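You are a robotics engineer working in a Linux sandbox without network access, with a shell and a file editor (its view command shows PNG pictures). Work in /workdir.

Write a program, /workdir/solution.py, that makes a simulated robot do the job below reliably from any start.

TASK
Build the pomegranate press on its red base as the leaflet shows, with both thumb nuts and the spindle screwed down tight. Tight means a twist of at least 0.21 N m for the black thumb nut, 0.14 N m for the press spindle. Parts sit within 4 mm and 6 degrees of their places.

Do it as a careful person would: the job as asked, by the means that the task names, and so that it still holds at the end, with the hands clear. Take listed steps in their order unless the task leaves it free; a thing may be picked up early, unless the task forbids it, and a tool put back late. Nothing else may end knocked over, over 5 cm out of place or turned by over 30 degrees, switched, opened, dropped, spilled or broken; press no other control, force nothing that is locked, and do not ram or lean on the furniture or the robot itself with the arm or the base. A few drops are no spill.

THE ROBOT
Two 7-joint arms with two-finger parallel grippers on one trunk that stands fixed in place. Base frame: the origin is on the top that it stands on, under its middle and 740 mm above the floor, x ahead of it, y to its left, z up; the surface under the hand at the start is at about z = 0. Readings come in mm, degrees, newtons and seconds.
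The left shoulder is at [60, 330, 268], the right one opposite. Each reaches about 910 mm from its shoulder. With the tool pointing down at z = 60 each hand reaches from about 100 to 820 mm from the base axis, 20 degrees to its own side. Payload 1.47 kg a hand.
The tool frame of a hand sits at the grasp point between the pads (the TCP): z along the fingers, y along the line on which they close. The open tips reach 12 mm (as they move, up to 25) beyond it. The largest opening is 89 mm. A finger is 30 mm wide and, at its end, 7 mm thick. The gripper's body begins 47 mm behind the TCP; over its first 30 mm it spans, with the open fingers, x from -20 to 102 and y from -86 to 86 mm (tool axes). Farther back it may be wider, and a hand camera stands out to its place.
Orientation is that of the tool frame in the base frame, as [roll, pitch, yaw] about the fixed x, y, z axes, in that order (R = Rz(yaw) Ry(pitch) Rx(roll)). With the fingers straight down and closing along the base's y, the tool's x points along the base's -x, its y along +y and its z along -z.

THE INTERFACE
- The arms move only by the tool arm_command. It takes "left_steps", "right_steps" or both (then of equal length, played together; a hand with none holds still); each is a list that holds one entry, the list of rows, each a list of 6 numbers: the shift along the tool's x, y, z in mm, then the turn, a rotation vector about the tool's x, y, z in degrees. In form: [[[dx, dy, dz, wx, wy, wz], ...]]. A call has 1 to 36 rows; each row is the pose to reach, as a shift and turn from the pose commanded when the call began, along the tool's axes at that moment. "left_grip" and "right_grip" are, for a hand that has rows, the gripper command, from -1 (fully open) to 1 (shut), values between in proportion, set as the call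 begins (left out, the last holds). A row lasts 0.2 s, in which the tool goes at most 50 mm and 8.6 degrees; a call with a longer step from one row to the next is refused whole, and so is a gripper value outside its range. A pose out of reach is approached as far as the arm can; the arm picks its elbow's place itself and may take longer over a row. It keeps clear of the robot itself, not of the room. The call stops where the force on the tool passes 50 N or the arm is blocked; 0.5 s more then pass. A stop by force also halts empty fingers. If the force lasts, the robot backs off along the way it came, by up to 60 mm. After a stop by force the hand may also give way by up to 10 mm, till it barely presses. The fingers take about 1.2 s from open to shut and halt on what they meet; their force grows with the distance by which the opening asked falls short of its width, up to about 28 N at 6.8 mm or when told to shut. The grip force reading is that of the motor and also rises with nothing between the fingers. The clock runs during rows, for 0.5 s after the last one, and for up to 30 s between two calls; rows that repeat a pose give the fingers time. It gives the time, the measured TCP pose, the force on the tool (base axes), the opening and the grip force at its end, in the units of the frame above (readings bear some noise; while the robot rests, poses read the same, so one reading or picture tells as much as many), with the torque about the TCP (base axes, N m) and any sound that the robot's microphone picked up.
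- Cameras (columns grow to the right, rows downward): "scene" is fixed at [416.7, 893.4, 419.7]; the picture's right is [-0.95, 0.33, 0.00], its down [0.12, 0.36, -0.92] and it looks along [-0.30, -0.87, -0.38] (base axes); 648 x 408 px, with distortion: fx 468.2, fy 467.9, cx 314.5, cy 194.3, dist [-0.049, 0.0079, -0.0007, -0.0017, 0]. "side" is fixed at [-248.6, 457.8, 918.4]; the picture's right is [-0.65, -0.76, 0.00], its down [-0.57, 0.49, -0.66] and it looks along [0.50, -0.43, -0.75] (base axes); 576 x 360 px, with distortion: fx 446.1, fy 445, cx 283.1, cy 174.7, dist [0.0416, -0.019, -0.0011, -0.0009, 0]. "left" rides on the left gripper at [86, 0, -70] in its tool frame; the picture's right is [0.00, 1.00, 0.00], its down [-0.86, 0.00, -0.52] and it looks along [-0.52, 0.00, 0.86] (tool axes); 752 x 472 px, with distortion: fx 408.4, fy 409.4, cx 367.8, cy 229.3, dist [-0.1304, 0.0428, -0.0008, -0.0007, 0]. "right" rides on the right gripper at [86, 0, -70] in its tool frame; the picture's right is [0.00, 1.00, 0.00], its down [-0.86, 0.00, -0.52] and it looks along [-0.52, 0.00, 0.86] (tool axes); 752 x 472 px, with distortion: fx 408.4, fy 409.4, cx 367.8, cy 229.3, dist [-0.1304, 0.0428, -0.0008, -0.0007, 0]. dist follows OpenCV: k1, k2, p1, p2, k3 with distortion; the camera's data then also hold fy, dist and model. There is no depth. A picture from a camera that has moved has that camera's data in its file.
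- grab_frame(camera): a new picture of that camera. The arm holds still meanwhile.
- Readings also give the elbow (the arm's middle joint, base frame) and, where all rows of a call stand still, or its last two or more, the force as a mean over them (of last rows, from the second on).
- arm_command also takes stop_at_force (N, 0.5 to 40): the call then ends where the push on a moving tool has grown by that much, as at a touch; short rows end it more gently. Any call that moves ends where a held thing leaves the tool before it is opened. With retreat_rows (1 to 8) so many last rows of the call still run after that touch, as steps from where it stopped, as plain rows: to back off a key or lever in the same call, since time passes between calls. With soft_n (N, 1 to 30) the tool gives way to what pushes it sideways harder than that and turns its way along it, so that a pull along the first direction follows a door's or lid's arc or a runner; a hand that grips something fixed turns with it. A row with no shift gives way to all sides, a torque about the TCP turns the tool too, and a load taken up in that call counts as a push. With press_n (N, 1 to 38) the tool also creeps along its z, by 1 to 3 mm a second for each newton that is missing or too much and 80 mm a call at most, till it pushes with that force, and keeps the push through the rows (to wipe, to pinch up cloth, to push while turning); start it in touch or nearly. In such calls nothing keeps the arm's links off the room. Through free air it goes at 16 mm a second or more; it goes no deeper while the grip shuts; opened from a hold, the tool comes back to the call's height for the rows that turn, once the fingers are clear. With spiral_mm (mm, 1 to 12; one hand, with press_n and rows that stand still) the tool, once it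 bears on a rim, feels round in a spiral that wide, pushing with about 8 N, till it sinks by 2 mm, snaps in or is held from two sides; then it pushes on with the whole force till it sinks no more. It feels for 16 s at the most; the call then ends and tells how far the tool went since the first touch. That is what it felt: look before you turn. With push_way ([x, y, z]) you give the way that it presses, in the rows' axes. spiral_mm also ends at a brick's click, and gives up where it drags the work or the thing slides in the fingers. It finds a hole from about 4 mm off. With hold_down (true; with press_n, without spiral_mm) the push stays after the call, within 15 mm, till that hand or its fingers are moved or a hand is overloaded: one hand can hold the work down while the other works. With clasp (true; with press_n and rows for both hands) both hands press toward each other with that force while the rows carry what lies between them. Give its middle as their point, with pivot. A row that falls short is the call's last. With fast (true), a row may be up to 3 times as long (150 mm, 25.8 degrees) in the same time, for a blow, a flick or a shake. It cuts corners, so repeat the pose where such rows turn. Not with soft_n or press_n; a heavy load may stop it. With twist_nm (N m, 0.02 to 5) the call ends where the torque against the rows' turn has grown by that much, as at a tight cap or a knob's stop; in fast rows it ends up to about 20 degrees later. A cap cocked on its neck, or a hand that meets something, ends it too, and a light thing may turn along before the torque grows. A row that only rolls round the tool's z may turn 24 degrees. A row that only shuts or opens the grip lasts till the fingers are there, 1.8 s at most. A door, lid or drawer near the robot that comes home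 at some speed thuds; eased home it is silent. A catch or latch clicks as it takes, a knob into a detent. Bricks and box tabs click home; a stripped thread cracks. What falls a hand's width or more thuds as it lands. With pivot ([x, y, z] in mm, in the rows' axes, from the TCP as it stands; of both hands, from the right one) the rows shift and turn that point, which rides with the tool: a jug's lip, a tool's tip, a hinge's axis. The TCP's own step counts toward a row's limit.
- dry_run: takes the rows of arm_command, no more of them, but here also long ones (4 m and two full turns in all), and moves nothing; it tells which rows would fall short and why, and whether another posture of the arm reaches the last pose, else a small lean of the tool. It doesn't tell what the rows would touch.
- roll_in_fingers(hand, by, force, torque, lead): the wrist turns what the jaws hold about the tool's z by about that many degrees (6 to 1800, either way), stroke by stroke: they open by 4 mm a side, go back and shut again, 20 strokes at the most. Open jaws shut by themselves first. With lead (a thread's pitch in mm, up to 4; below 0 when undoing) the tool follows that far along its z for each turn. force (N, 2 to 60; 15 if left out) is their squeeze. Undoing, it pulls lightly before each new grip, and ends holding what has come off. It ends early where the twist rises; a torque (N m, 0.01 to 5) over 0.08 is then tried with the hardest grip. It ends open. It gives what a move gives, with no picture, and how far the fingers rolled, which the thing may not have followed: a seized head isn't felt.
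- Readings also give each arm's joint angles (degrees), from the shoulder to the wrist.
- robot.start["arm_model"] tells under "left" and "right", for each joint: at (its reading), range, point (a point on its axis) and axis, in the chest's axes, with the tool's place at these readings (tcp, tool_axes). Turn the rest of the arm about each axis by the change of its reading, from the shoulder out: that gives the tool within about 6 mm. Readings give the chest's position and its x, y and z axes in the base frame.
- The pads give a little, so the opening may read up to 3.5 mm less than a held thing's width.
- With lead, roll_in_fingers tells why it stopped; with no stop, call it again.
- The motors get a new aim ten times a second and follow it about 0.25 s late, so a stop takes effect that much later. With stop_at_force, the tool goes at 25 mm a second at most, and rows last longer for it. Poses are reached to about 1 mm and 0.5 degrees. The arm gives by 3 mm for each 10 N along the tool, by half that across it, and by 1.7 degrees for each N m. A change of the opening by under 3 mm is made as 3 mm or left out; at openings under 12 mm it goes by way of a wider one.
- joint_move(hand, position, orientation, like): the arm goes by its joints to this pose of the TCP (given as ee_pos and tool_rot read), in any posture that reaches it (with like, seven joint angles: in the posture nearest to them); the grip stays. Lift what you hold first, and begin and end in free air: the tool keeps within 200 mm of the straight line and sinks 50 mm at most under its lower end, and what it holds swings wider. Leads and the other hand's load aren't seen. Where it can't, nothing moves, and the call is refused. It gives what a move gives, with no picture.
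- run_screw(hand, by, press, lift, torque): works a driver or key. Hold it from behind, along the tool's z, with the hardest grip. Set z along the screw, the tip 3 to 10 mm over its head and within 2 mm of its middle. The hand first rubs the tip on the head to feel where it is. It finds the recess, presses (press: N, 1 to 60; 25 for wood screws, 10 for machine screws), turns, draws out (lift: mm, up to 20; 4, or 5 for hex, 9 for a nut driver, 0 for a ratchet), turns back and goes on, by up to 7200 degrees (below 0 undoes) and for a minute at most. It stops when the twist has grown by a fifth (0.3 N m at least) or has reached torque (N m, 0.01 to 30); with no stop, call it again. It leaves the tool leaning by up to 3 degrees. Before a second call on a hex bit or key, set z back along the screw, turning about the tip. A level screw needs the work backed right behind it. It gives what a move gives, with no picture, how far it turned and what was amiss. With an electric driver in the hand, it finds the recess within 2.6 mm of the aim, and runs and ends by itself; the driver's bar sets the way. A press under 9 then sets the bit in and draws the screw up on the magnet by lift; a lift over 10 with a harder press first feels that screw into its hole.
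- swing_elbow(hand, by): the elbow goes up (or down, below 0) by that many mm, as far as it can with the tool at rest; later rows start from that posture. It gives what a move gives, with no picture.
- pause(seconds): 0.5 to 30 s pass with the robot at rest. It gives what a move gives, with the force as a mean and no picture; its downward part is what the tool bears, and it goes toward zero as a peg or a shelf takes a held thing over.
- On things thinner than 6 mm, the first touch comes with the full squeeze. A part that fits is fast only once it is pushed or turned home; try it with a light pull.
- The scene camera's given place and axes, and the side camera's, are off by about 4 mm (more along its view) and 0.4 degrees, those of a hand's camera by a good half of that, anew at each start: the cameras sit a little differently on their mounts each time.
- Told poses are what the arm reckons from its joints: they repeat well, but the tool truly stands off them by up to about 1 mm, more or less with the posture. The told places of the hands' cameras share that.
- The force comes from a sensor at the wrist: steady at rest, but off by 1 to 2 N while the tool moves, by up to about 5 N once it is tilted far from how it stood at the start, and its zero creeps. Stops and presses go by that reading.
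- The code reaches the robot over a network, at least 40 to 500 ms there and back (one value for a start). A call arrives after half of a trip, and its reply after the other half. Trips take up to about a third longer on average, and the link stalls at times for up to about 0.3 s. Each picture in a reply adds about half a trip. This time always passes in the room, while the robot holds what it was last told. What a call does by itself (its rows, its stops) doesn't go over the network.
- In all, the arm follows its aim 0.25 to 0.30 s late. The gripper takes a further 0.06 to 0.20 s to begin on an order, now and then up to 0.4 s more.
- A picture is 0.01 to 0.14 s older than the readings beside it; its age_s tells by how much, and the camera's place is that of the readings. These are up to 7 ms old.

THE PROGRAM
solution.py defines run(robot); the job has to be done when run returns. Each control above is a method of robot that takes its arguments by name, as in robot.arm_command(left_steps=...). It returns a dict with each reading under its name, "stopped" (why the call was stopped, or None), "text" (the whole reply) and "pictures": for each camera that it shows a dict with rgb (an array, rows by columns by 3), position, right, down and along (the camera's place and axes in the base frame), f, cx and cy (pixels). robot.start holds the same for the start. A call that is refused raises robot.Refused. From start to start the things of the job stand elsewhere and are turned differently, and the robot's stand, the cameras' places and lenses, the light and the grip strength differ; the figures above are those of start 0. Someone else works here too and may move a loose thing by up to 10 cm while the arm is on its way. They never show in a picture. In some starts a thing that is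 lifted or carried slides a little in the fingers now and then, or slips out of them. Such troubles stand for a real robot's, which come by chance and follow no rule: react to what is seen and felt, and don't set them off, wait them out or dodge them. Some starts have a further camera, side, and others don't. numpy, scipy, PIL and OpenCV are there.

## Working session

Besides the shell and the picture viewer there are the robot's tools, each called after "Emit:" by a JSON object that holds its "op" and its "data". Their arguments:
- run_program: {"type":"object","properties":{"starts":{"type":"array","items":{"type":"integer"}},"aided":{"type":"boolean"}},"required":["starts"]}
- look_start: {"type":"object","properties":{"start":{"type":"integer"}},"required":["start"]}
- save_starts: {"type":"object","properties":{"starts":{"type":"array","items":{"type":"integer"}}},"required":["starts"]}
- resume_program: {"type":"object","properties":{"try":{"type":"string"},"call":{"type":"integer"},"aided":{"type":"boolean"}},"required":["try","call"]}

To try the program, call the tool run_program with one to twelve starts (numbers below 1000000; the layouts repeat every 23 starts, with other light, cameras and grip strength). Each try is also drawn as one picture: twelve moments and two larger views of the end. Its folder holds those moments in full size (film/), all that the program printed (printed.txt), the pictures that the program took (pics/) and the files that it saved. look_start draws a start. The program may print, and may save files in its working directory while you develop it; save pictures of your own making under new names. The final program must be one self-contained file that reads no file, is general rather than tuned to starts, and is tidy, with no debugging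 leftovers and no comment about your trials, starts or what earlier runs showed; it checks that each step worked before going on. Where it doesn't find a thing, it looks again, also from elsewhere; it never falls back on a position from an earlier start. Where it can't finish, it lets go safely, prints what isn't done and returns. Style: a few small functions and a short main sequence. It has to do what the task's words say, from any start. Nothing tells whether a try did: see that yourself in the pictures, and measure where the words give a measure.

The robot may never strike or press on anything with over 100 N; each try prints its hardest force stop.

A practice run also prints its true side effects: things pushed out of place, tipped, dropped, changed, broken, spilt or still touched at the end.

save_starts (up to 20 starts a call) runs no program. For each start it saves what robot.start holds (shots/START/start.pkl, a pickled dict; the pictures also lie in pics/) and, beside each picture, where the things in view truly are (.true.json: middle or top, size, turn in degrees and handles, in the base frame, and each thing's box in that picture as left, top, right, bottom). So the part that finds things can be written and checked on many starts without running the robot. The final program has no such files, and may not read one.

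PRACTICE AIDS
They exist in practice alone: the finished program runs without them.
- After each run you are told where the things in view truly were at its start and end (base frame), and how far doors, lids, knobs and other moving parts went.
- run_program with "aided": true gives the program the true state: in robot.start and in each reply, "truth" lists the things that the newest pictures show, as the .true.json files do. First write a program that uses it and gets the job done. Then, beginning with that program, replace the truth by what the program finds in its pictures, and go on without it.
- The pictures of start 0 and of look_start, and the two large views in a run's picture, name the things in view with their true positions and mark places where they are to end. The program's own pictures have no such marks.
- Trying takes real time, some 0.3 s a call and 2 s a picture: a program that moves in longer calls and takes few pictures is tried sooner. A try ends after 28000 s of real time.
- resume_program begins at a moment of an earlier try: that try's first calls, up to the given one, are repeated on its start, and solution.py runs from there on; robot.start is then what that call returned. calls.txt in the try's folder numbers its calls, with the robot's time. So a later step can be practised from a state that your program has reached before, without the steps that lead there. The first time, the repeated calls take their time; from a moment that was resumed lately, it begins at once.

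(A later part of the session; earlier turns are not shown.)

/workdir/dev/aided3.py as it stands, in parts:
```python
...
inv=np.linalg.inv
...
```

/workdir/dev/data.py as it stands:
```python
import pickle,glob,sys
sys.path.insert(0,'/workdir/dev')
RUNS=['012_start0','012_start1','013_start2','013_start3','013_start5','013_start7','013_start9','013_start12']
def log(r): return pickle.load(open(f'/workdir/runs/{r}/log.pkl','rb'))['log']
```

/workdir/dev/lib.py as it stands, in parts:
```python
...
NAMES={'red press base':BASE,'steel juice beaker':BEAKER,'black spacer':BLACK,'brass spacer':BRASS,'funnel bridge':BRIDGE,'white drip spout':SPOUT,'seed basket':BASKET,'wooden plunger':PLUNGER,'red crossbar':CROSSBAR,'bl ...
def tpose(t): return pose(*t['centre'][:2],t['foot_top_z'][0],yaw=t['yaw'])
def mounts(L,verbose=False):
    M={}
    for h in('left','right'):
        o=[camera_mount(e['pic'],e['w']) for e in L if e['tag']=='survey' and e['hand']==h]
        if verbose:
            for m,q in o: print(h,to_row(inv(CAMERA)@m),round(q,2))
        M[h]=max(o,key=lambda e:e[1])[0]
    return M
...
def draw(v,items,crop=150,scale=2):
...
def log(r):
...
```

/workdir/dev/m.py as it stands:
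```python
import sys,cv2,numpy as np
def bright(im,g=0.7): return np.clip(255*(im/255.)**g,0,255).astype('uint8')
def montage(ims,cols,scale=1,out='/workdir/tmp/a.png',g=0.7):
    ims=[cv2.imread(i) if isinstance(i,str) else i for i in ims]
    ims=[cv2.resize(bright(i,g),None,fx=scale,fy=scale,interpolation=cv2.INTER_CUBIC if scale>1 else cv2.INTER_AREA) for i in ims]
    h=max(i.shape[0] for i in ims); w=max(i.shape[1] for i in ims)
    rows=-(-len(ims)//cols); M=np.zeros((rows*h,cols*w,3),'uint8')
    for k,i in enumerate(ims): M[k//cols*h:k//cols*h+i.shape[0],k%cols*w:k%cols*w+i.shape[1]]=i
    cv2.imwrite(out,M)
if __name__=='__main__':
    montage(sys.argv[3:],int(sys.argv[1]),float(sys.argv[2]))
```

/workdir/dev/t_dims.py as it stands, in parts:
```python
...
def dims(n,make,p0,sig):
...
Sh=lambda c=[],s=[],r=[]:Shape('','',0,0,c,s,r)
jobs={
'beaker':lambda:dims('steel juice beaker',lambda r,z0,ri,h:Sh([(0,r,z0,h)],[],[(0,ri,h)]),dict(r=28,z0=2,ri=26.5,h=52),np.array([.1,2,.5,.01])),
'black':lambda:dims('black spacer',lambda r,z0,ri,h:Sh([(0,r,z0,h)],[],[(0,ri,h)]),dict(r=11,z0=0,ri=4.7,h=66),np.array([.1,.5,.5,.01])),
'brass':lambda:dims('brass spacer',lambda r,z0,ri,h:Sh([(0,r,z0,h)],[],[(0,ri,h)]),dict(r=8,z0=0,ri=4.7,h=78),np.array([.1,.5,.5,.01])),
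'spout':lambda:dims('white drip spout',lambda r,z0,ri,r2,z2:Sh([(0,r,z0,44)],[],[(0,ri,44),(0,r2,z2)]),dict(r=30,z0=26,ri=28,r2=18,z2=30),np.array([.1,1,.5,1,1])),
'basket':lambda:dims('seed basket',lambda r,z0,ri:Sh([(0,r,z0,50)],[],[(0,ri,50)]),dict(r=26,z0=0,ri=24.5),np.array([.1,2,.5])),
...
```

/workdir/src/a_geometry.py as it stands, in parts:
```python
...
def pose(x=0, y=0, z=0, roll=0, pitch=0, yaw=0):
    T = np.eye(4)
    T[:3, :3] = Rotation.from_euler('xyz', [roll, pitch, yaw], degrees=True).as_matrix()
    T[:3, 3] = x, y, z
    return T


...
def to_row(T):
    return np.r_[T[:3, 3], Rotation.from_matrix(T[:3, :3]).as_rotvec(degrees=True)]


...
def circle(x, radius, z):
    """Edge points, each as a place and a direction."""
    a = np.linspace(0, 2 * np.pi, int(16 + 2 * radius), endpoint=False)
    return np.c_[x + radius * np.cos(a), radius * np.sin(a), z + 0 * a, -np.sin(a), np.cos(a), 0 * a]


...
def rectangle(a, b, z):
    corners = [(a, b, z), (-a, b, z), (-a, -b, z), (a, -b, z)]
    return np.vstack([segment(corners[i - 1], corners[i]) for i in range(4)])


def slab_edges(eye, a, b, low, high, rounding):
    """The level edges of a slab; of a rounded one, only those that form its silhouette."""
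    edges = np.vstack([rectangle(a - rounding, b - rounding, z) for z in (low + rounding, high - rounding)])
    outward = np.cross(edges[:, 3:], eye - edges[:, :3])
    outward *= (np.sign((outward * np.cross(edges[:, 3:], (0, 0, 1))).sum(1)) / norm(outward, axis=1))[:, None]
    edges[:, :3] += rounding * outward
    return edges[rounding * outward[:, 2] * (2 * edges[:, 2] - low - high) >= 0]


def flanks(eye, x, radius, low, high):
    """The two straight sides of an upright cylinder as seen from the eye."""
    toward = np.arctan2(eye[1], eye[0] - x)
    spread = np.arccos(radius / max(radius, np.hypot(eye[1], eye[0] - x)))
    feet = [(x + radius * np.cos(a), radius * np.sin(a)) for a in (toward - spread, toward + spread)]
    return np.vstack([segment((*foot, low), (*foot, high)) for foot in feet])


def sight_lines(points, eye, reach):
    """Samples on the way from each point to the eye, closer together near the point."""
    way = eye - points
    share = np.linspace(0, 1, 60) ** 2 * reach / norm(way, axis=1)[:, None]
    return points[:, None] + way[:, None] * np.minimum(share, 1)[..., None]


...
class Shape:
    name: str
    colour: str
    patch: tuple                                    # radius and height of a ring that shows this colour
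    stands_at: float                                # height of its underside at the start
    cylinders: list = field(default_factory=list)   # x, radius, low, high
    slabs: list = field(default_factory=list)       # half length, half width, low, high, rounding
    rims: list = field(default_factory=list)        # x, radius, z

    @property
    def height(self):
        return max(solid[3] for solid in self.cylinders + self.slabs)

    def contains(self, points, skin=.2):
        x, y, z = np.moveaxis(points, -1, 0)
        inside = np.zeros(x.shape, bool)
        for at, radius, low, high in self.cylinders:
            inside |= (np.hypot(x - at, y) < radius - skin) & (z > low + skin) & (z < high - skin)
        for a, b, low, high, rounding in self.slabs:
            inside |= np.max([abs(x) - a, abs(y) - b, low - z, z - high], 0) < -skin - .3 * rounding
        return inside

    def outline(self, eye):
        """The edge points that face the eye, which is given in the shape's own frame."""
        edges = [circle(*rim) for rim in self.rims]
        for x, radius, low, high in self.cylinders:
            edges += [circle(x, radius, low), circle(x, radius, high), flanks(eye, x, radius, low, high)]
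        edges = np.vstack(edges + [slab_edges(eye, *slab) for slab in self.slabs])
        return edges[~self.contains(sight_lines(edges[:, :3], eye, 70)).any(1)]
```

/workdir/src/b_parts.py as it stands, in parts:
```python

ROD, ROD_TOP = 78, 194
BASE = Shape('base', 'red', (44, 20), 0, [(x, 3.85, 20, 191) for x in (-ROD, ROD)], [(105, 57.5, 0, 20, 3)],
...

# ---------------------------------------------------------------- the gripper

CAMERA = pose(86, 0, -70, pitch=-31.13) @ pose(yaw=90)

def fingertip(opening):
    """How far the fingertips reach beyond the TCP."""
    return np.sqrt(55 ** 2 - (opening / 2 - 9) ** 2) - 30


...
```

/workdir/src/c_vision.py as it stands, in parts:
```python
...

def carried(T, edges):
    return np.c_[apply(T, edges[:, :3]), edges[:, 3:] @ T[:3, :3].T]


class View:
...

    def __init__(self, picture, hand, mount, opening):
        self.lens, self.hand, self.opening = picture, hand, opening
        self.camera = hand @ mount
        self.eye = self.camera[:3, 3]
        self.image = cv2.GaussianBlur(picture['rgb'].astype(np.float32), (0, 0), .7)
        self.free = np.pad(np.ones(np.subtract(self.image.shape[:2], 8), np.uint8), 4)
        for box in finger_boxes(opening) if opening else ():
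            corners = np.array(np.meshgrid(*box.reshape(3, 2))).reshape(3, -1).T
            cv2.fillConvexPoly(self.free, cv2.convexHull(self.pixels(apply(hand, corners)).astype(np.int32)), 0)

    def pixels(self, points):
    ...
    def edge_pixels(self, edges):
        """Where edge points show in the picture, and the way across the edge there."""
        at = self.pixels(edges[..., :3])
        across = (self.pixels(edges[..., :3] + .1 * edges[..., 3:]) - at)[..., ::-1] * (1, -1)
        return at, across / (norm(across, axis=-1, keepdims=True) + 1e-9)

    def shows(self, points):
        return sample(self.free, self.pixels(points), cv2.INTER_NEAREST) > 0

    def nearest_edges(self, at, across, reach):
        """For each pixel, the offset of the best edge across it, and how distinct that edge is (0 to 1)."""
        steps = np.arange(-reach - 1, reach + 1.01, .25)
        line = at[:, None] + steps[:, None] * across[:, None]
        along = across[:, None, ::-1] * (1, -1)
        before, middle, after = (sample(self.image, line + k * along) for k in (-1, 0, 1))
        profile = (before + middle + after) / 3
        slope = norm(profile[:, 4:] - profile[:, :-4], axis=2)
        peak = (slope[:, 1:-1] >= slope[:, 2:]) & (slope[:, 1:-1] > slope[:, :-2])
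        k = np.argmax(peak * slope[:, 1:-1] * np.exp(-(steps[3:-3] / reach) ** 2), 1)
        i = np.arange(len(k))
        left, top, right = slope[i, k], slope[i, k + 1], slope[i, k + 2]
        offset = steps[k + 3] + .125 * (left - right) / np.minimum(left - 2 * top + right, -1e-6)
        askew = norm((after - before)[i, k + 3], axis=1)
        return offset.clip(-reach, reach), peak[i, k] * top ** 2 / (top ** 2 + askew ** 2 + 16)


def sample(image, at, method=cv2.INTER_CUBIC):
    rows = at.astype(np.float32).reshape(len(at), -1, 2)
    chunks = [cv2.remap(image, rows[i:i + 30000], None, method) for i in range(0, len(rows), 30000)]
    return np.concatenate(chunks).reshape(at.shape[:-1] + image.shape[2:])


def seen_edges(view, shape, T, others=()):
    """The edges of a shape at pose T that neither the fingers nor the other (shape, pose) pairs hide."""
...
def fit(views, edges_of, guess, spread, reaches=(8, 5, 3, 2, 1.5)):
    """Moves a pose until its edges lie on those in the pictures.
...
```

```bash
cd /workdir; python3 - <<'E'
s=open('src/b_parts.py').read()
s=s.replace('''ROD, ROD_TOP''','''# Ranges of redness, blueness and lightness, as logarithms relative to the table's wood.
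COLOURS = {'red': ((0, .15, -3), (3, .7, 1)), 'brass': ((-.4, -3, -2), (.4, -.2, 2)),
           'black': ((-.45, .17, -2), (-.08, .55, -.15)), 'grey': ((-.45, .15, -1.6), (-.08, .55, .3)),
           'white': ((-.45, .15, -.6), (-.08, .55, 2)), 'brown': ((-.12, .05, -1.5), (.3, .35, -.1))}

ROD, ROD_TOP''',1)
open('src/b_parts.py','w').write(s)
E
cat > src/d_search.py <<'E'


def edge_directions(image, blur):
    """The doubled angle of the edge at each pixel, as a complex number that is near 1 in size on clear edges."""
    slope = cv2.Sobel(image, -1, 1, 0, scale=.125) + 1j * cv2.Sobel(image, -1, 0, 1, scale=.125)
    square = slope ** 2
    real, imaginary, energy = (cv2.GaussianBlur(a.sum(2), (0, 0), blur) for a in (square.real, square.imag, abs(square)))
    return (real + 1j * imaginary) / (energy + 12 / blur)


def correlate(plane, edges, weights):
    """Sums a map over the given edge points, for every place that they can be shifted to."""
    cells = np.round(edges[:, 1::-1] / CELL).astype(int)
    half = abs(cells).max()
    kernel = np.zeros((2 * half + 1,) * 2, complex)
    np.add.at(kernel, tuple((cells + half).T), weights / len(edges))
    return sum(cv2.filter2D(np.float32(part(plane)), -1, part(kernel)) for part in (np.real, np.imag))


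def map_from_above(views, shape):
    """Edge directions and the shape's colour over the table, at the height of the shape's top face."""
    grid = np.dstack(np.broadcast_arrays(TABLE_X, TABLE_Y[:, None], shape.stands_at + shape.patch[1]))
    directions, coloured, count = 0, 0, 1e-3
    for view in views:
        at = view.pixels(grid)
        seen, image = sample(view.free, at, cv2.INTER_NEAREST), sample(view.image, at)
        red, green, blue = np.moveaxis(np.log((image.clip(0) + 2) / view.wood), 2, 0)
        tone = np.dstack([red - green, blue - green, green])
        directions = directions + seen * edge_directions(image, .7)
        coloured = coloured + seen * (cv2.inRange(np.float32(tone), *COLOURS[shape.colour]) > 0)
        count = count + seen
    return directions / count, coloured / count


def likely_poses(views, shape, how_many):
    """Upright poses at which the shape's top face best matches the pictures."""
    directions, coloured = map_from_above(views, shape)
    patch, top = circle(0, *shape.patch), shape.outline(np.array([0, .1, 1e4]))
    top = top[abs(top[:, 2] - shape.patch[1]) < 5]
    yaws = np.arange(-90, 90, 150 / shape.slabs[0][0] if shape.slabs else 180)
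    best, best_yaw = np.zeros(coloured.shape), np.zeros(coloured.shape)
    for yaw in yaws:
        edges = carried(pose(yaw=yaw), top)
        score = correlate(directions, edges, (edges[:, 4] - 1j * edges[:, 3]) ** 2)
        best_yaw[score > best] = yaw
        best = np.maximum(best, score)
    best *= np.minimum(correlate(coloured, patch, 1), .6)
    for _ in range(how_many):
        row, column = np.unravel_index(best.argmax(), best.shape)
        if best[row, column] < .1:
            return
        yield pose(TABLE_X[column], TABLE_Y[row], shape.stands_at, yaw=best_yaw[row, column])
        cv2.circle(best, (int(column), int(row)), int(max(20, shape.patch[0]) / CELL), 0, -1)


def fit_upright(views, shape, guess, others=(), within=3, rise=.5):
    spread = (within, within, rise, .01, .01, within if shape.slabs else .01)
    return fit(views, lambda view, T: seen_edges(view, shape, T, others), guess, spread)
E
python3 - <<'E'
s=open('/workdir/src/c_vision.py').read()
s=s.replace('''def carried(T''','''CELL = 1.25
TABLE_X, TABLE_Y = np.arange(-80, 620, CELL), np.arange(-520, 640, CELL)


def carried(T''').replace('''    def __init__(self, picture, hand, mount, opening):
        self.lens, self.hand, self.opening = picture, hand, opening
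''','''    def __init__(self, picture, hand, mount, opening, wood=None):
        self.lens, self.hand, self.wood = picture, hand, wood
''').replace('''    def nearest_edges''','''    def table_colour(self):
        points = np.mgrid[100:420:8, -400:450:8, 0:1].reshape(3, -1).T
        return np.median(sample(self.image, self.pixels(points[self.shows(points)])), 0) + 2

    def nearest_edges''')
open('/workdir/src/c_vision.py','w').write(s)
E
cat > dev/t_find.py <<'E'
from lib import *
import time
for r in sys.argv[1:]:
    L=log(r); M=mounts(L); vs=[view(e,M) for e in L[:7]]; t0=time.time()
    for v,k in zip(vs,(3,3,3,3,4,4,4)): v.wood=vs[k].table_colour()
    TR=[t for e in L[:7] for t in e['truth']]; out=[]
    for n,S in NAMES.items():
        o=[]
        for G in likely_poses(vs,S,4):
            T,q=fit_upright(vs,S,G); d=min([norm(T[:2,3]-t['centre'][:2]) for t in TR if t['name']==n],default=99)
            o.append(f"{q:.2f}"+(f"({d:.1f})" if d<5 else '!'))
        out.append(S.name[-6:]+' '+' '.join(o))
    print(r,round(time.time()-t0),' | '.join(out),flush=True)
E
cd dev; (python3 t_find.py 012_start0 012_start1 013_start2 013_start3 > ../tmp/1.txt 2>&1 &  python3 t_find.py 013_start5 013_start7 013_start9 013_start12 > ../tmp/2.txt 2>&1; wait); cat ../tmp/1.txt ../tmp/2.txt
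```

```text
012_start0 60 base 0.81(0.6) 0.31! 0.29! 0.26! | beaker 0.57! 0.64(0.1) 0.54! 0.43! | spacer 0.89(0.3) 0.93(0.5) 0.26! 0.26! | spacer 0.69(0.5) 0.74(0.3) 0.26! | bridge 0.88(0.3) 0.26! 0.28! 0.26! |  spout 0.93(0.4) 0.35! 0.33! 0.48! | basket 0.81(0.6) 0.25! 0.25! 0.23! | lunger 0.84(0.4) 0.25! 0.28! 0.23! | ossbar 0.86(0.5) 0.29! 0.21! 0.29! | mb nut 0.77(0.5) 0.74(0.2) 0.21! 0.23! | pindle 0.94(0.3) 0.60! 0.51! 0.60! |  crown 0.49! 0.50! 0.52(1.1) 0.56!
012_start1 62 base 0.74(0.9) 0.31! 0.28! 0.24! | beaker 0.55! 0.68(0.8) 0.47! 0.54! | spacer 0.81(1.0) 0.82(1.2) 0.25! 0.24! | spacer 0.63(1.4) 0.69(1.3) 0.18! 0.21! | bridge 0.86(0.4) 0.25! 0.25! 0.26! |  spout 0.88(0.4) 0.36! 0.33! 0.52! | basket 0.79(0.7) 0.24! 0.20! 0.23! | lunger 0.83(0.4) 0.25! 0.19! 0.28! | ossbar 0.83(0.8) 0.24! 0.26! 0.28! | mb nut 0.74(0.5) 0.73(0.6) 0.23! 0.23! | pindle 0.85(0.9) 0.59! 0.55! 0.56! |  crown 0.57! 0.50! 0.52(1.4) 0.58!
013_start2 58 base 0.79(0.6) 0.33! 0.39! 0.29! | beaker 0.54! 0.73(0.6) 0.52! 0.53! | spacer 0.89(0.3) 0.91(0.1) 0.30! 0.22! | spacer 0.68(0.6) 0.78(0.8) 0.24! 0.16! | bridge 0.86(1.0) 0.27! 0.42! 0.25! |  spout 0.88(0.4) 0.37! 0.48! 0.31! | basket 0.81(0.5) 0.27! 0.24! 0.23! | lunger 0.82(0.7) 0.37! 0.27! 0.37! | ossbar 0.83(1.0) 0.23! 0.20! | mb nut 0.69(0.2) 0.71(0.4) 0.26! 0.27! | pindle 0.94(0.2) 0.56! 0.48! 0.60! |  crown 0.49! 0.46! 0.52(0.5) 0.50!
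013_start3 60 base 0.81(1.2) 0.35! 0.34! 0.36! | beaker 0.52! 0.64(0.4) 0.30! 0.30! | spacer 0.86(0.5) 0.90(0.4) 0.30! 0.27! | spacer 0.63(1.0) 0.77(0.5) 0.20! 0.24! | bridge 0.84(0.2) 0.30! 0.25! 0.24! |  spout 0.94(1.0) 0.33! 0.34! 0.31! | basket 0.77(0.6) 0.21! 0.26! 0.27! | lunger 0.82(1.0) 0.25! 0.27! 0.25! | ossbar 0.83(0.0) 0.29! 0.27! 0.42! | mb nut 0.75(0.5) 0.74(0.7) 0.26! 0.28! | pindle 0.93(0.4) 0.62! 0.52! 0.55! |  crown 0.52(1.4) 0.49! 0.45! 0.54!
013_start5 58 base 0.70(0.5) 0.32! 0.31! 0.26! | beaker 0.58! 0.60(1.7) 0.51! 0.44! | spacer 0.76(1.7) 0.82(1.9) 0.21! 0.27! | spacer 0.76(1.2) 0.79(2.0) 0.20! 0.13! | bridge 0.61(1.9) 0.30! 0.20! 0.27! |  spout 0.68(1.9) 0.34! 0.37! 0.25! | basket 0.70(2.0) 0.26! 0.22! 0.24! | lunger 0.62(2.1) 0.22! 0.31! 0.22! | ossbar 0.68(0.9) 0.23! 0.23! 0.27! | mb nut 0.62(1.4) 0.65(1.2) 0.29! 0.37! | pindle 0.82(1.6) 0.64! 0.59! 0.57! |  crown 0.50(1.5) 0.48! 0.44(1.8) 0.51!
013_start7 61 base 0.63(1.4) 0.29! 0.24! 0.30! | beaker 0.54! 0.55(1.3) 0.49! 0.45! | spacer 0.69(1.3) 0.68(1.3) 0.31! 0.20! | spacer 0.74(1.2) 0.74(1.6) 0.19! 0.21! | bridge 0.77(1.5) 0.28! 0.17! 0.25! |  spout 0.63(1.1) 0.37! 0.33! 0.51! | basket 0.70(0.9) 0.24! 0.24! 0.19! | lunger 0.69(1.2) 0.32! 0.21! 0.27! | ossbar 0.75(0.9) 0.24! 0.21! 0.22! | mb nut 0.53(0.4) 0.61(1.0) 0.18! 0.22! | pindle 0.56(2.0) 0.55! 0.56! 0.55! |  crown 0.53(1.8) 0.46! 0.49(2.5) 0.53!
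013_start9 57 base 0.77(1.1) 0.27! 0.28! 0.23! | beaker 0.57! 0.62(0.9) 0.52! 0.48! | spacer 0.83(0.8) 0.77(0.9) 0.28! 0.26! | spacer 0.83(1.2) 0.73(1.0) 0.17! 0.26! | bridge 0.84(1.3) 0.24! 0.22! 0.26! |  spout 0.79(0.1) 0.29! 0.32! 0.50! | basket 0.84(0.5) 0.22! 0.19! 0.21! | lunger 0.85(1.3) 0.18! 0.37! 0.27! | ossbar 0.85(0.8) 0.23! 0.24! | mb nut 0.72(0.5) 0.75(1.3) 0.20! 0.22! | pindle 0.83(0.5) 0.59! 0.35! 0.38! |  crown 0.51! 0.51! 0.57! 0.58(0.5)
013_start12 59 base 0.77(0.5) 0.36! 0.31! 0.24! | beaker 0.58! 0.69(0.3) 0.21! 0.34! | spacer 0.83(0.5) 0.79(0.6) 0.22! 0.23! | spacer 0.67(0.5) 0.75(0.5) 0.18! 0.20! | bridge 0.85(1.0) 0.23! 0.25! 0.28! |  spout 0.80(0.5) 0.37! 0.29! 0.32! | basket 0.79(0.9) 0.23! 0.26! 0.25! | lunger 0.81(1.2) 0.28! 0.26! 0.20! | ossbar 0.74(1.4) 0.34! 0.21! 0.19! | mb nut 0.73(0.5) 0.69(0.7) 0.34! 0.27! | pindle 0.88(0.4) 0.43! 0.41! 0.45! |  crown 0.48! 0.53(1.6) 0.44! 0.59!
```

```bash
cd /workdir; cat > src/d_search.py <<'E'


def edge_directions(image, blur):
    """The doubled angle of the edge at each pixel, as a vector that is about 1 long on clear edges."""
    x, y = cv2.Sobel(image, -1, 1, 0, scale=.125), cv2.Sobel(image, -1, 0, 1, scale=.125)
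    xx, yy, xy = (cv2.GaussianBlur(cv2.transform(a, np.ones((1, 3))), (0, 0), blur) for a in (x * x, y * y, x * y))
    return np.dstack([xx - yy, 2 * xy]) / (xx + yy + 12 / blur)[..., None]


def doubled(across):
    x, y = np.moveaxis(across, -1, 0)
    return np.stack([x * x - y * y, 2 * x * y], -1)


def correlate(plane, edges, weights):
    """The weighted mean of a map over the given edge points, for every place that they can be shifted to."""
    cells = np.round(edges[:, 1::-1] / CELL).astype(int)
    half = abs(cells).max()
    kernel = np.zeros((2 * half + 1,) * 2)
    np.add.at(kernel, tuple((cells + half).T), weights / len(edges))
    return cv2.filter2D(np.float32(plane), -1, kernel)


def map_from_above(views, shape):
    """Edge directions and the shape's colour over the table, at the height of the shape's top face."""
    x, y = (axis.reshape(-1, 8).mean(1) for axis in (TABLE_X, TABLE_Y))
    grid = np.dstack(np.broadcast_arrays(x, y[:, None], shape.stands_at + shape.patch[1]))
    total = 0
    for view in views:
        at = cv2.resize(np.float32(view.pixels(grid)), None, fx=8, fy=8)
        seen, image = sample(view.free, at, cv2.INTER_NEAREST), sample(view.image, at, cv2.INTER_LINEAR)
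        tone = cv2.transform(cv2.log((image + 2) / view.wood), np.array([(1., -1, 0), (0, -1, 1), (0, 1, 0)]))
        coloured = cv2.inRange(tone, *COLOURS[shape.colour]) > 0
        total = total + np.dstack([edge_directions(image, .7), coloured, seen]) * seen[..., None]
    return total[..., :2] / (total[..., 3:] + .01), total[..., 2] / (total[..., 3] + .01)


def likely_poses(views, shape, taken):
    """Upright poses, away from those taken, at which the shape's top face best matches the pictures."""
    directions, coloured = map_from_above(views, shape)
    top = shape.outline(np.array([0, .1, 1e4]))
    top = top[abs(top[:, 2] - shape.patch[1]) < 5]
    best, best_yaw = np.zeros((2, *coloured.shape), np.float32)
    for yaw in np.arange(-90, 90, 200 / shape.slabs[0][0] if shape.slabs else 180):
        edges = carried(pose(yaw=yaw), top)
        score = sum(correlate(directions[..., i], edges, -doubled(edges[:, 3:5])[:, i]) for i in (0, 1))
        best_yaw[score > best] = yaw
        best = np.maximum(best, score)
    best *= np.minimum(correlate(coloured, circle(0, *shape.patch), 1) / .6, 1)
    found = []
    while True:
        for T in taken + found:
            best[np.hypot(TABLE_X - T[0, 3], TABLE_Y[:, None] - T[1, 3]) < 22] = 0
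        row, column = np.unravel_index(best.argmax(), best.shape)
        if best[row, column] < .25 or len(found) == 4:
            return found
        found.append(pose(TABLE_X[column], TABLE_Y[row], shape.stands_at, yaw=best_yaw[row, column]))
        DBG.append(best[row,column])


def fit_upright(views, shape, guess, others=(), within=3, rise=.5):
    spread = (within, within, rise, .01, .01, within if shape.slabs else .01)
    return fit(views, lambda view, T: seen_edges(view, shape, T, others), guess, spread)


def fit_held(view, shape, guess, pads):
    """The pose of a held part; it may have slid between the pads, or swivelled about the line joining them."""
    local = inv(pads) @ guess
    edges = carried(local, seen_edges(view, shape, guess))
    slips = [pads @ pose(x, 0, z, pitch=pitch)
             for x in range(-9, 10, 3) for z in range(-6, 16, 3) for pitch in range(-42, 43, 3)]
    at, across = view.edge_pixels(np.array([carried(T, edges[::2]) for T in slips]))
    scores = (sample(edge_directions(view.image, 3), at) * doubled(across)).sum(2).mean(1)
    spread = (2, .5, 2, .5, 3, 2 if shape is BRIDGE else .5)

    def refine(start):
        return fit([view], lambda v, T: carried(local, seen_edges(v, shape, T @ local)), start, spread, (10, 6, 4, 3, 2, 2))

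    T, quality = refine(pads)
    for k in np.argsort(-scores)[:6]:
        other, its_quality = refine(slips[k])
        if its_quality > quality + .05:
            T, quality = other, its_quality
    return T @ local, quality
E
sed -i 's/^TABLE_X, TABLE_Y = .*/TABLE_X, TABLE_Y = np.arange(-80, 620, CELL), np.arange(-520, 640, CELL)\nDBG=[]/' src/c_vision.py
cat > dev/t_find.py <<'E'
from lib import *
import time
ORDER=[BASE,BRIDGE,CROSSBAR,SPOUT,BASKET,BLACK,BRASS,PLUNGER,NUT,SPINDLE,BEAKER,CROWN]
for r in sys.argv[1:]:
    L=log(r); M=mounts(L); vs=[view(e,M) for e in L[:7]]; t0=time.time()
    for v,k in zip(vs,(3,3,3,3,4,4,4)): v.wood=vs[k].table_colour()
    TR=[t for e in L[:7] for t in e['truth']]; out=[]; taken=[]
    for S in ORDER:
        o=[]; DBG.clear()
        for G,c in zip(likely_poses(vs,S,list(taken)),DBG):
            T,q=fit_upright(vs,S,G); d=min([norm(T[:2,3]-t['centre'][:2]) for t in TR if NAMES.get(t['name']) is S],default=99)
            o.append(f"{c*100:.0f}/{q*100:.0f}"+('' if d<5 else '!(%d,%d)'%tuple(T[:2,3])))
            if d<5: taken.append(T)
        out.append(S.name[-4:]+' '+' '.join(o))
    print(r,round(time.time()-t0),' | '.join(out),flush=True)
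E
cd dev; (python3 t_find.py 012_start0 012_start1 013_start2 013_start3 > ../tmp/1.txt 2>&1 &  python3 t_find.py 013_start5 013_start7 013_start9 013_start12 > ../tmp/2.txt 2>&1; wait); cat ../tmp/1.txt ../tmp/2.txt
cat > t_held.py <<'E'
from lib import *
import time
for r in sys.argv[1:]:
  L=log(r); M=mounts(L)
  for i,e in enumerate(L):
    if not e['tag'].endswith(' closed') or not L[i+2]['tag'].endswith('above'): continue
    n=e['tag'][:-7]; S=NAMES[n]; vs=[view(L[k],M) for k in(i-2,i-1)]
    ts=[t for t in L[i-1]['truth'] if t['name']==n]
    if not ts or e['w']<5: continue
    t=min(ts,key=lambda t:norm(np.subtract(t['centre'][:2],e['pos'][:2])))
    T,q=fit_upright(vs,S,tpose(t),rise=1); H=pose(*e['pos'],*e['rpy']); pad=pose(z=fingertip(e['w'])-10)
    P=inv(H@pad)@T; P[1,3]-=(P@[0,0,(inv(P))[2,3],1])[1]; out=[]; t0=time.time()
    for k in(i,i+1,i+2):
        v=view(L[k],M); F,q=fit_held(v,S,v.hand@pad@P,v.hand@pad); D=inv(v.hand@pad)@F; R=to_row(D@inv(P))
        out.append(f"{(D[:3,3]-P[:3,3]).round(1)} p{R[4]:.1f} y{R[5]:.1f} q{q*100:.0f}")
    print(r[9:],S.name[:7],' | '.join(out).replace('  ',' '),round(time.time()-t0),flush=True)
E
(python3 t_held.py 013_start2 013_start3 > ../tmp/1.txt 2>&1 &  python3 t_held.py 012_start0 013_start7 > ../tmp/2.txt 2>&1; wait); cat ../tmp/1.txt ../tmp/2.txt
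```

```text
012_start0 44 base 71/81 42/36!(236,68) 39/31!(234,162) 38/36!(235,112) | idge 83/88 | sbar 80/86 | pout 93/93 66/35!(369,496) 56/33!(130,-241) 36/26!(453,624) | sket 94/81 25/24!(441,-37) | acer 74/89 72/93 29/26!(287,-359) 28/29!(371,620) | acer 75/69 75/74 | nger 73/84 |  nut 78/77 75/74 28/24!(353,636) 26/21!(491,281) | ndle 89/94 71/60!(430,638) 59/51!(453,567) 57/59!(430,611) | aker 83/64 52/50!(361,626) 37/43!(366,500) 34/30!(12,19) | rown 87/49!(364,501) 60/52 34/48!(253,627) 29/28!(455,633)
012_start1 44 base 79/74 49/31!(256,198) 45/29!(256,177) 45/38!(255,100) | idge 81/86 | sbar 76/83 | pout 92/88 66/36!(368,497) 51/33!(77,-189) 44/52!(254,619) | sket 92/79 26/24!(438,-17) | acer 72/81 70/82 30/25!(324,-359) 28/23!(325,-325) | acer 77/63 73/69 26/21!(-81,-208) | nger 70/83 26/25!(584,194) |  nut 78/74 76/73 34/23!(354,634) | ndle 88/86 71/59!(430,638) 58/55!(453,566) 58/56!(430,612) | aker 85/68 52/54!(271,500) 50/49!(360,626) 40/52!(366,500) | rown 88/57!(364,501) 64/52 46/58!(251,626) 29/32!(456,635)
013_start2 43 base 75/79 44/39!(247,82) 42/34!(236,179) 41/37!(241,133) | idge 84/87 | sbar 79/83 25/23!(427,-437) | pout 93/88 66/37!(368,495) 47/49!(254,618) 38/31!(13,17) | sket 93/81 31/27!(206,171) | acer 78/89 75/91 34/30!(258,-361) 29/22!(258,-327) | acer 79/68 74/78 29/24!(300,325) 27/17!(-81,-215) | nger 72/82 25/37!(276,604) |  nut 79/69 78/71 33/23!(351,635) | ndle 93/93 73/56!(435,639) 61/48!(451,564) 60/53!(608,413) | aker 87/73 51/52!(359,624) 42/53!(270,500) 38/46!(365,499) | rown 88/49!(364,500) 66/52 50/50!(251,625) 31/35!(455,637)
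013_start3 48 base 74/81 39/38!(312,200) 38/36!(302,148) 33/34!(298,125) | idge 84/84 | sbar 78/83 35/26!(473,-252) 26/27!(476,-315) | pout 92/94 54/33!(106,-68) 49/34!(415,541) 44/31!(322,551) | sket 91/77 32/22!(615,371) | acer 72/86 70/90 34/30!(358,-320) 31/27!(355,-285) | acer 75/63 74/77 38/20!(244,323) 33/24!(443,-284) | nger 69/82 29/24!(483,-1) 29/26!(167,183) 28/17!(617,-28) |  nut 75/75 75/74 35/28!(488,636) 29/28!(617,-204) | ndle 85/93 65/42!(621,-135) 64/62!(579,-132) 57/55!(494,607) | aker 82/64 31/30!(12,19) 29/30!(481,210) 28/36!(480,290) | rown 85/52 84/49!(415,551) 29/36!(481,290) 28/27!(620,-133)
013_start5 45 base 71/70 47/31!(247,146) 42/30!(250,165) 39/35!(242,84) | idge 73/71 | sbar 67/68 | pout 93/68 66/34!(368,494) 51/37!(162,-231) 37/23!(280,487) | sket 91/70 | acer 76/76 76/82 36/24!(618,-103) 29/21!(278,-329) | acer 75/76 72/79 | nger 66/62 28/23!(132,153) |  nut 76/62 75/65 30/20!(358,636) | ndle 90/82 72/64!(431,638) 62/59!(13,-40) 58/57!(431,609) | aker 79/60 51/44!(362,626) 36/44!(273,499) 34/31!(10,22) | rown 86/50 63/44 35/50!(253,627) 29/34!(456,635)
013_start7 44 base 73/63 40/32!(250,61) 39/32!(260,114) 34/24!(241,18) | idge 82/77 | sbar 78/75 26/24!(431,-435) | pout 92/62 71/37!(370,495) 52/33!(100,-224) 46/30!(260,627) | sket 93/70 | acer 74/69 74/68 42/14!(618,-97) 29/31!(271,-344) | acer 76/74 73/74 34/19!(218,259) 33/21!(242,298) | nger 72/69 26/32!(278,607) |  nut 78/53 76/61 36/23!(351,636) | ndle 90/56 71/55!(436,638) 62/56!(453,565) 60/58!(469,579) | aker 84/55 54/53!(360,626) 38/45!(367,498) 38/48!(272,499) | rown 84/53 56/49 50/53!(251,626) 30/27!(456,635)
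013_start9 43 base 74/77 42/38!(241,96) 39/29!(238,192) 38/27!(243,38) | idge 83/83 | sbar 79/85 | pout 94/79 66/29!(366,493) 59/32!(157,-256) 37/29!(274,501) | sket 94/84 25/19!(208,187) | acer 74/83 70/77 27/18!(267,-307) 27/26!(268,-342) | acer 78/83 71/73 28/17!(-81,-215) | nger 72/85 |  nut 77/72 77/75 32/19!(355,634) 26/20!(2,-16) | ndle 92/83 72/59!(430,638) 59/38!(454,566) 59/32!(11,-40) | aker 83/62 51/51!(361,625) 47/48!(272,500) 46/43!(367,498) | rown 85/51!(365,500) 63/58 38/52!(252,626) 30/31!(457,637)
013_start12 48 base 77/77 41/38!(299,169) 38/34!(302,193) 37/38!(294,125) | idge 81/85 | sbar 78/74 | pout 93/80 49/37!(416,540) 43/29!(320,550) 42/36!(109,-157) | sket 95/79 32/26!(622,449) 28/24!(616,426) 27/23!(501,51) | acer 71/83 68/79 32/24!(572,361) 30/23!(315,-285) | acer 76/67 74/75 36/18!(240,319) 31/20!(261,359) | nger 73/81 31/28!(477,333) 28/21!(619,387) 27/26!(323,609) |  nut 76/73 74/69 35/27!(489,635) 34/34!(587,402) | ndle 80/88 62/42!(11,-34) 57/44!(41,-33) 55/49!(489,599) | aker 84/69 30/21!(14,14) 29/31!(484,324) 29/31!(555,406) | rown 84/48!(416,549) 83/53 30/39!(482,346) 27/33!(483,321)
2 juice b [ 0.1 -0.1 -0.2] p0.1 y-0.1 q78 | [ 0. -0.1 -0.1] p0.1 y-0.1 q84 | [-0.1 -0.1 -0. ] p0.1 y-0.1 q84 2
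2 black s [ 0.1 -0.1 -0.2] p1.7 y-0.0 q92 | [ 0.1 -0.1 -0.2] p1.7 y-0.0 q92 | [-0.2 -0.  1.2] p2.0 y-0.0 q95 2
2 black s [-0.2 -0. -0.3] p1.6 y-0.0 q94 | [-0.1 -0. -0.3] p1.6 y0.0 q95 | [-0.3 -0.  1. ] p2.0 y-0.0 q88 2
2 funnel  [-0.1 -0. -0. ] p-0.3 y0.1 q83 | [-0.1 0. -0. ] p-0.2 y0.1 q84 | [-0.1 0. -0. ] p-0.1 y0.0 q83 3
2 drip sp [-0.1 0.1 0.1] p-0.0 y-0.0 q85 | [-0.2 0.  0.1] p-0.1 y-0.0 q86 | [0. 0. 0.] p-0.0 y-0.0 q88 2
2 seed ba [-0.2 -0.  0.2] p-0.1 y-0.0 q77 | [-0.1 -0.  0.2] p-0.1 y-0.0 q92 | [-0.1 -0.  0.2] p-0.0 y-0.0 q77 2
2 plunger [-0.1 0. -0.2] p-0.3 y0.0 q60 | [-0.1 0. -0. ] p-0.1 y0.0 q61 | [-0.1 -0. -0.3] p-1.2 y-0.0 q70 2
2 brass s [0.6 0.1 0.1] p-0.5 y0.0 q88 | [0.6 0.1 0.1] p-0.5 y0.0 q92 | [0.6 0.1 0.2] p-0.5 y0.0 q91 2
2 brass s [ 0.2 0. -0.4] p-0.3 y-0.0 q87 | [ 0.4 -0.2 -0.5] p-0.3 y-0.0 q81 | [ 0.3 -0.1 -0.5] p-0.3 y-0.0 q79 2
2 crossba [-0.8 -0.  0.3] p-0.7 y-0.1 q81 | [ 0. -0.  1.7] p-0.1 y-0.3 q84 | [-0.2 0.  1.9] p0.2 y-0.2 q80 2
2 thumb n [-0.6 -0.1 -4.1] p-35.4 y0.0 q46 | [ 0.2 -0.  0.5] p0.5 y0.0 q55 | [ 1.1 0. -0.3] p0.9 y-0.0 q48 1
2 thumb n [0.1 0. 0.4] p0.6 y0.0 q41 | [-0.3 -0.  0.8] p0.4 y0.0 q49 | [-0.5 0.  0.9] p0.5 y0.0 q44 2
2 spindle [-12.6 -0.3  5.4] p-8.1 y0.2 q54 | [ 8.4 -0.  2.7] p-0.1 y0.1 q38 | [14.5 -0.3 -3.8] p19.4 y0.1 q76 1
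3 juice b [-0.1 -0.1 0.1] p-0.1 y0.0 q77 | [-0.2 -0.1 0.1] p-0.1 y0.0 q88 | [-0.2 -0.  0. ] p-0.1 y0.0 q91 2
3 black s [ 0.3 0.1 -0.8] p1.5 y0.1 q91 | [ 0.3 0.2 -0.7] p1.5 y0.2 q95 | [ 0.3 0.2 -0.7] p1.3 y0.1 q83 2
3 black s [ 0.6 -0.1 -1.2] p1.5 y-0.1 q85 | [ 0.6 -0.2 -1.2] p1.5 y-0.1 q97 | [ 0.4 -0.2 -0.1] p1.8 y-0.0 q93 2
3 funnel  [-0.5 -0.  0.1] p-0.0 y0.0 q84 | [-0.5 -0.  0.1] p0.0 y0.0 q83 | [-0.5 0.1 0.2] p0.1 y-0.0 q81 3
3 drip sp [ 0.3 -0.  0. ] p0.0 y-0.0 q84 | [ 0.2 -0.1 0.1] p-0.1 y0.0 q84 | [ 0.4 -0. -0. ] p0.0 y-0.0 q83 1
3 seed ba [ 0.2 0. -0.1] p0.0 y-0.0 q78 | [ 0.2 -0. -0.1] p-0.1 y-0.0 q93 | [ 0.3 -0. -0.1] p0.0 y-0.0 q85 2
3 plunger [-0.1 -0.1 0.7] p-0.1 y-0.1 q58 | [-0.3 -0.1 0.8] p-0.2 y-0.1 q76 | [-0.3 -0.1 0.8] p-0.3 y-0.1 q74 2
3 brass s [-0. -0.1 0.1] p-0.2 y0.0 q90 | [-0.1 -0.2 0.1] p-0.3 y0.0 q87 | [ 0.3 -0.1 -0.3] p-0.3 y0.0 q83 2
3 brass s [ 0.2 -0.5 -0.5] p-0.1 y0.0 q87 | [ 0.3 -0.5 -0.4] p-0.0 y0.0 q84 | [ 0.3 -0.4 -0.5] p-0.2 y0.0 q85 2
3 crossba [ 0.1 0. -0.5] p0.1 y-0.0 q86 | [ 0.  0. -0.4] p0.1 y-0.1 q89 | [ 0.1 -0. -0.4] p0.0 y-0.1 q89 2
3 thumb n [0.1 0. 0.1] p0.6 y-0.0 q39 | [-0.4 0.  0.5] p0.3 y0.0 q41 | [-0.4 -0.1 0.6] p0.4 y0.0 q50 2
3 thumb n [0.1 0. 0.2] p0.6 y-0.0 q36 | [-0.3 -0.1 0.6] p0.3 y0.0 q51 | [-0.1 -0.  0.5] p0.6 y0.0 q48 2
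3 spindle [15.4 0.5 -8.3] p19.4 y-0.2 q71 | [15.5 -0.2 -8.5] p19.4 y0.1 q60 | [-20.3  0.1 -8.6] p-10.2 y-0.0 q44 1
0 juice b [-0.2 -0. -0.3] p-0.8 y0.1 q70 | [-0.3 0. -0.2] p-0.8 y0.1 q81 | [ 0.1 -0.1 -0.1] p0.8 y-0.1 q85 1
0 black s [ 0. -0. -0.5] p1.4 y0.0 q89 | [ 0.1 -0. -0.6] p1.4 y-0.0 q94 | [-0.  0. -0.5] p1.3 y0.0 q90 2
0 black s [ 0.4 -0.1 -0.4] p1.5 y-0.1 q96 | [ 0.5 -0.1 -0.5] p1.5 y-0.0 q97 | [ 0.4 -0.1 0.4] p1.8 y-0.1 q82 2
0 funnel  [-0.5 -0.  0.2] p-0.2 y-0.1 q81 | [-0.5 -0.1 0.2] p-0.2 y-0.1 q84 | [-0.1 -0.1 -0.2] p0.0 y0.0 q77 3
0 drip sp [ 0.1 -0.1 0.1] p-0.1 y0.0 q87 | [ 0.1 -0.1 0.2] p-0.2 y0.0 q88 | [ 0.3 -0.1 0.1] p-0.0 y0.0 q88 2
0 seed ba [-0. -0.1 0.2] p-0.1 y0.0 q82 | [-0.1 -0.  0.3] p-0.1 y0.0 q87 | [-0. -0.  0.3] p-0.0 y-0.0 q87 2
0 plunger [-0.2 -0.1 0. ] p-0.3 y-0.0 q58 | [-0.2 -0.1 0.1] p-0.2 y-0.1 q76 | [-0.1 -0.2 -0.1] p-0.2 y-0.1 q71 2
0 brass s [ 0.2 0.5 -0.3] p-0.4 y-0.0 q90 | [ 0.2 0.3 -0.3] p-0.4 y-0.0 q90 | [ 0.3 0.4 -0.5] p-0.5 y-0.0 q85 1
0 brass s [-0.1 0.3 -0.4] p-0.4 y0.0 q91 | [-0.4 0.1 0.4] p0.0 y0.0 q86 | [-0.3 0.1 -0. ] p-0.2 y-0.0 q86 2
0 crossba [-0. -0.1 -0.3] p0.0 y0.1 q79 | [ 0.1 -0. -0.4] p0.0 y0.1 q88 | [ 0. -0. -0.4] p-0.0 y0.1 q86 3
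0 thumb n [-0.1 -0. -0. ] p0.3 y-0.0 q41 | [-0.1 -0.1 -0.1] p0.1 y-0.0 q46 | [ 0.1 -0. -0.2] p0.5 y-0.0 q47 2
0 thumb n [ 0. -0.  0.1] p0.3 y-0.0 q34 | [-0.2 0.1 0.3] p0.3 y-0.0 q46 | [-0.4 0.  0.6] p0.4 y0.0 q45 2
0 spindle [10.4 -0. -5. ] p15.6 y0.0 q62 | [10.9 -0.2 -5.4] p15.5 y0.0 q57 | [15.2 0.2 -8.4] p19.5 y0.0 q78 1
7 juice b [-0.1 -0.  0. ] p0.1 y-0.0 q77 | [-0.2 0.1 0.1] p0.0 y-0.0 q88 | [-0.6 -0. -0.3] p-0.8 y0.0 q81 2
7 black s [ 0.5 0.2 -1.3] p2.2 y0.2 q94 | [ 0.5 0.3 -1.2] p2.2 y0.2 q96 | [0.1 0.2 0.5] p2.6 y0.3 q96 1
7 black s [ 0.7 -0.1 -0.5] p2.1 y-0.1 q96 | [ 0.6 -0.2 -0.5] p2.1 y-0.1 q97 | [ 0.3 -0.3 1.1] p2.4 y-0.0 q92 2
7 funnel  [ 0.2 -0.1 -0.7] p0.1 y0.1 q87 | [ 0.2 -0. -0.6] p0.1 y0.0 q78 | [ 0.7 -0.1 -0.4] p0.2 y3.8 q82 3
7 drip sp [-0.1 -0.  0.2] p-0.1 y-0.0 q86 | [-0.3 -0.1 0.2] p-0.2 y-0.0 q88 | [-0.1 -0.  0.1] p-0.1 y0.0 q88 2
7 seed ba [-0.2 0.  0.6] p0.0 y0.0 q68 | [-0.2 0.  0.5] p-0.0 y0.0 q95 | [-0.1 -0.  0.5] p0.1 y0.0 q80 2
7 plunger [-0.2 0.  0.3] p0.0 y0.0 q63 | [-0.4 -0.  0.3] p-0.4 y0.0 q74 | [-0.2 0.  0.2] p-0.2 y0.1 q71 2
7 brass s [ 0.2 0. -0.7] p-0.3 y0.0 q88 | [ 0.3 0.1 -0.8] p-0.3 y0.0 q84 | [ 0.5 0.1 -1.1] p-0.4 y0.0 q86 2
7 brass s [ 0.1 -0.5 -0.8] p-0.3 y-0.0 q91 | [ 0.3 -0.5 -0.8] p-0.3 y-0.0 q84 | [ 0. -0.5 -0.5] p-0.2 y-0.0 q82 2
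7 crossba [ 0.2 -0. -0.1] p0.1 y0.1 q88 | [-2.7 -0.3 1.3] p28.2 y-0.1 q75 | [ 15.7 -0.1 -10.1] p30.0 y0.1 q75 3
7 thumb n [ 0.8 -0. -0.8] p0.3 y0.0 q40 | [ 0.4 -0. -0.4] p0.1 y0.0 q51 | [-0.2 -0.7 -5.4] p-36.7 y0.0 q30 2
7 spindle [-34.3 -0.  3.7] p-27.6 y0.0 q36 | [ 9.1 0.2 -3.1] p17.0 y-0.2 q56 | [13.  0.2 -6.4] p18.2 y0.0 q73 1
```

```bash
cd /workdir; python3 - <<'E'
s=open('src/a_geometry.py').read()
i=s.index("def slab_edges"); j=s.index("def flanks")
s=s[:i]+'''def rounded(edges, eye, middle, rounding):
    """Grows a solid's top and bottom edges by their rounding; rounded ones show only in its silhouette."""
    outward = np.cross(edges[:, 3:], eye - edges[:, :3])
    outward *= (np.sign((outward * np.cross(edges[:, 3:], (0, 0, 1))).sum(1)) / norm(outward, axis=1))[:, None]
    edges[:, :3] += rounding * outward
    return edges[rounding * outward[:, 2] * (edges[:, 2] - middle) >= 0]


'''+s[j:]
i=s.index("    def contains")
s=s[:i]+'''    def contains(self, points, skin=.2):
        x, y, z = np.moveaxis(points, -1, 0)
        inside = np.zeros(x.shape, bool)
        for at, radius, low, high, r in self.cylinders:
            inside |= np.max([np.hypot(x - at, y) - radius, low - z, z - high], 0) < -skin - .3 * r
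        for a, b, low, high, r in self.slabs:
            inside |= np.max([abs(x) - a, abs(y) - b, low - z, z - high], 0) < -skin - .3 * r
        return inside

    def outline(self, eye):
        """The edge points that face the eye, which is given in the shape's own frame."""
        edges = [circle(*rim) for rim in self.rims]
        for x, radius, low, high, r in self.cylinders:
            edges += [rounded(circle(x, radius - r, z), eye, (low + high) / 2, r) for z in (low + r, high - r)]
            edges += [flanks(eye, x, radius, low + r, high - r)]
        for a, b, low, high, r in self.slabs:
            edges += [rounded(rectangle(a - r, b - r, z), eye, (low + high) / 2, r) for z in (low + r, high - r)]
        edges = np.vstack(edges)
        return edges[~self.contains(sight_lines(edges[:, :3], eye, 70)).any(1)]
'''
s=s.replace("# x, radius, low, high\n","# x, radius, low, high, rounding\n")
open('src/a_geometry.py','w').write(s)
s=open('src/b_parts.py').read()
i=s.index("BASE = "); j=s.index("\n\n# ---------------------------------------------------------------- the gripper")
s=s[:i]+'''BASE = Shape('base', 'red', (44, 20), 0, [(x, 3.85, 20, 191, .1) for x in (-ROD, ROD)], [(105, 57.5, 0, 20, 3)],
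             [(x, 3, ROD_TOP) for x in (-ROD, ROD)])
BEAKER = Shape('juice beaker', 'grey', (15, 52), 0, [(0, 27.9, 1.6, 52, 0)], [], [(0, 26.4, 52)])
BLACK = Shape('black spacer', 'black', (7, 66), 9, [(0, 10.9, 0, 66, 0)], [], [(0, 4.5, 66)])
BRASS = Shape('brass spacer', 'brass', (6.2, 78), 9, [(0, 7.9, 0, 78, 0)], [], [(0, 4.45, 78)])
BRIDGE = Shape('funnel bridge', 'white', (28, 10), 13, [(0, 34.95, 0, 10, 0)], [(91.8, 13.75, .5, 8.8, 0)],
               [(0, 21.75, 10), (-ROD, 5, 8.8), (ROD, 5, 8.8)])
SPOUT = Shape('drip spout', 'white', (15, 44), 12, [(0, 29.9, 27, 44, 0)], [], [(0, 27.75, 44)])
BASKET = Shape('seed basket', 'red', (15, 50), 0, [(0, 25.85, 1.6, 50, 0)], [], [(0, 24.2, 50)])
PLUNGER = Shape('plunger', 'brown', (11, 34), 0, [(0, 22.4, 1.6, 7, 0), (0, 12.35, 7, 34, 0)], [], [(0, 9.3, 34)])
CROSSBAR = Shape('crossbar', 'brass', (9, 14.5), 14, [], [(91.9, 13.9, 0, 14, 0)],
                 [(0, 12.45, 14.5), (0, 5.55, 14.5), (-ROD, 4.85, 14), (ROD, 4.85, 14)])
NUT = Shape('thumb nut', 'black', (8, 18), 0, [(0, 15.1, 0, 17, 2.5)], [], [(0, 13.1, 18)])
SPINDLE = Shape('spindle', 'black', (4, 67), 12, [(0, 5, 0, 50, 1)], [(28, 7.85, 49.6, 67, 4.4)])
CROWN = Shape('mill crown', 'white', (15, 50), 0, [(0, 27, 0, 50, 3)], [], [(0, 3.5, 50)])
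'''+s[j:]
open('src/b_parts.py','w').write(s)
E
cd dev; python3 - <<'E'
s=open('t_dims.py').read()
i=s.index("jobs={")
s=s[:i]+'''jobs={
'nut':lambda:dims('black thumb nut',lambda r,z0,z1,ro,r2:Sh([(0,r,z0,z1,ro)],[],[(0,r2,18)]),dict(r=15,z0=0,z1=17,ro=2.5,r2=13.1),np.array([.5,1,2,1,1])),
}
for k in sys.argv[1:]: jobs[k]()
'''
open('t_dims.py','w').write(s)
E
python3 t_dims.py nut
cat > t_ov.py <<'E'
from lib import *
ims=[]
for r in ('013_start3','012_start0'):
  L=log(r); M=mounts(L)
  for i,e in enumerate(L):
    if e['tag'] not in('press spindle closed','black thumb nut closed') or (r=='012_start0' and 'nut' in e['tag']): continue
    n=e['tag'][:-7]; S=NAMES[n]; vs=[view(L[k],M) for k in(i-2,i-1)]
    t=min([t for t in L[i-1]['truth'] if t['name']==n],key=lambda t:norm(np.subtract(t['centre'][:2],e['pos'][:2])))
    T,q=fit_upright(vs,S,tpose(t),rise=1); H=pose(*e['pos'],*e['rpy'])
    for k in(i+1,i+2):
        v=view(L[k],M); F=v.hand@inv(H)@T; ims.append(draw(v,[carried(F,seen_edges(v,S,F))],crop=100))
montage(ims,4,1,g=.5)
E
python3 t_ov.py
```

```text
black thumb nut 24 {'r': 15.12, 'z0': -1.22, 'z1': 17.31, 'ro': 3.19, 'r2': 13.11} q 0.69 0.39 dz [ 0.21 -0.1  -0.65] [0.82 0.7  0.41]
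```

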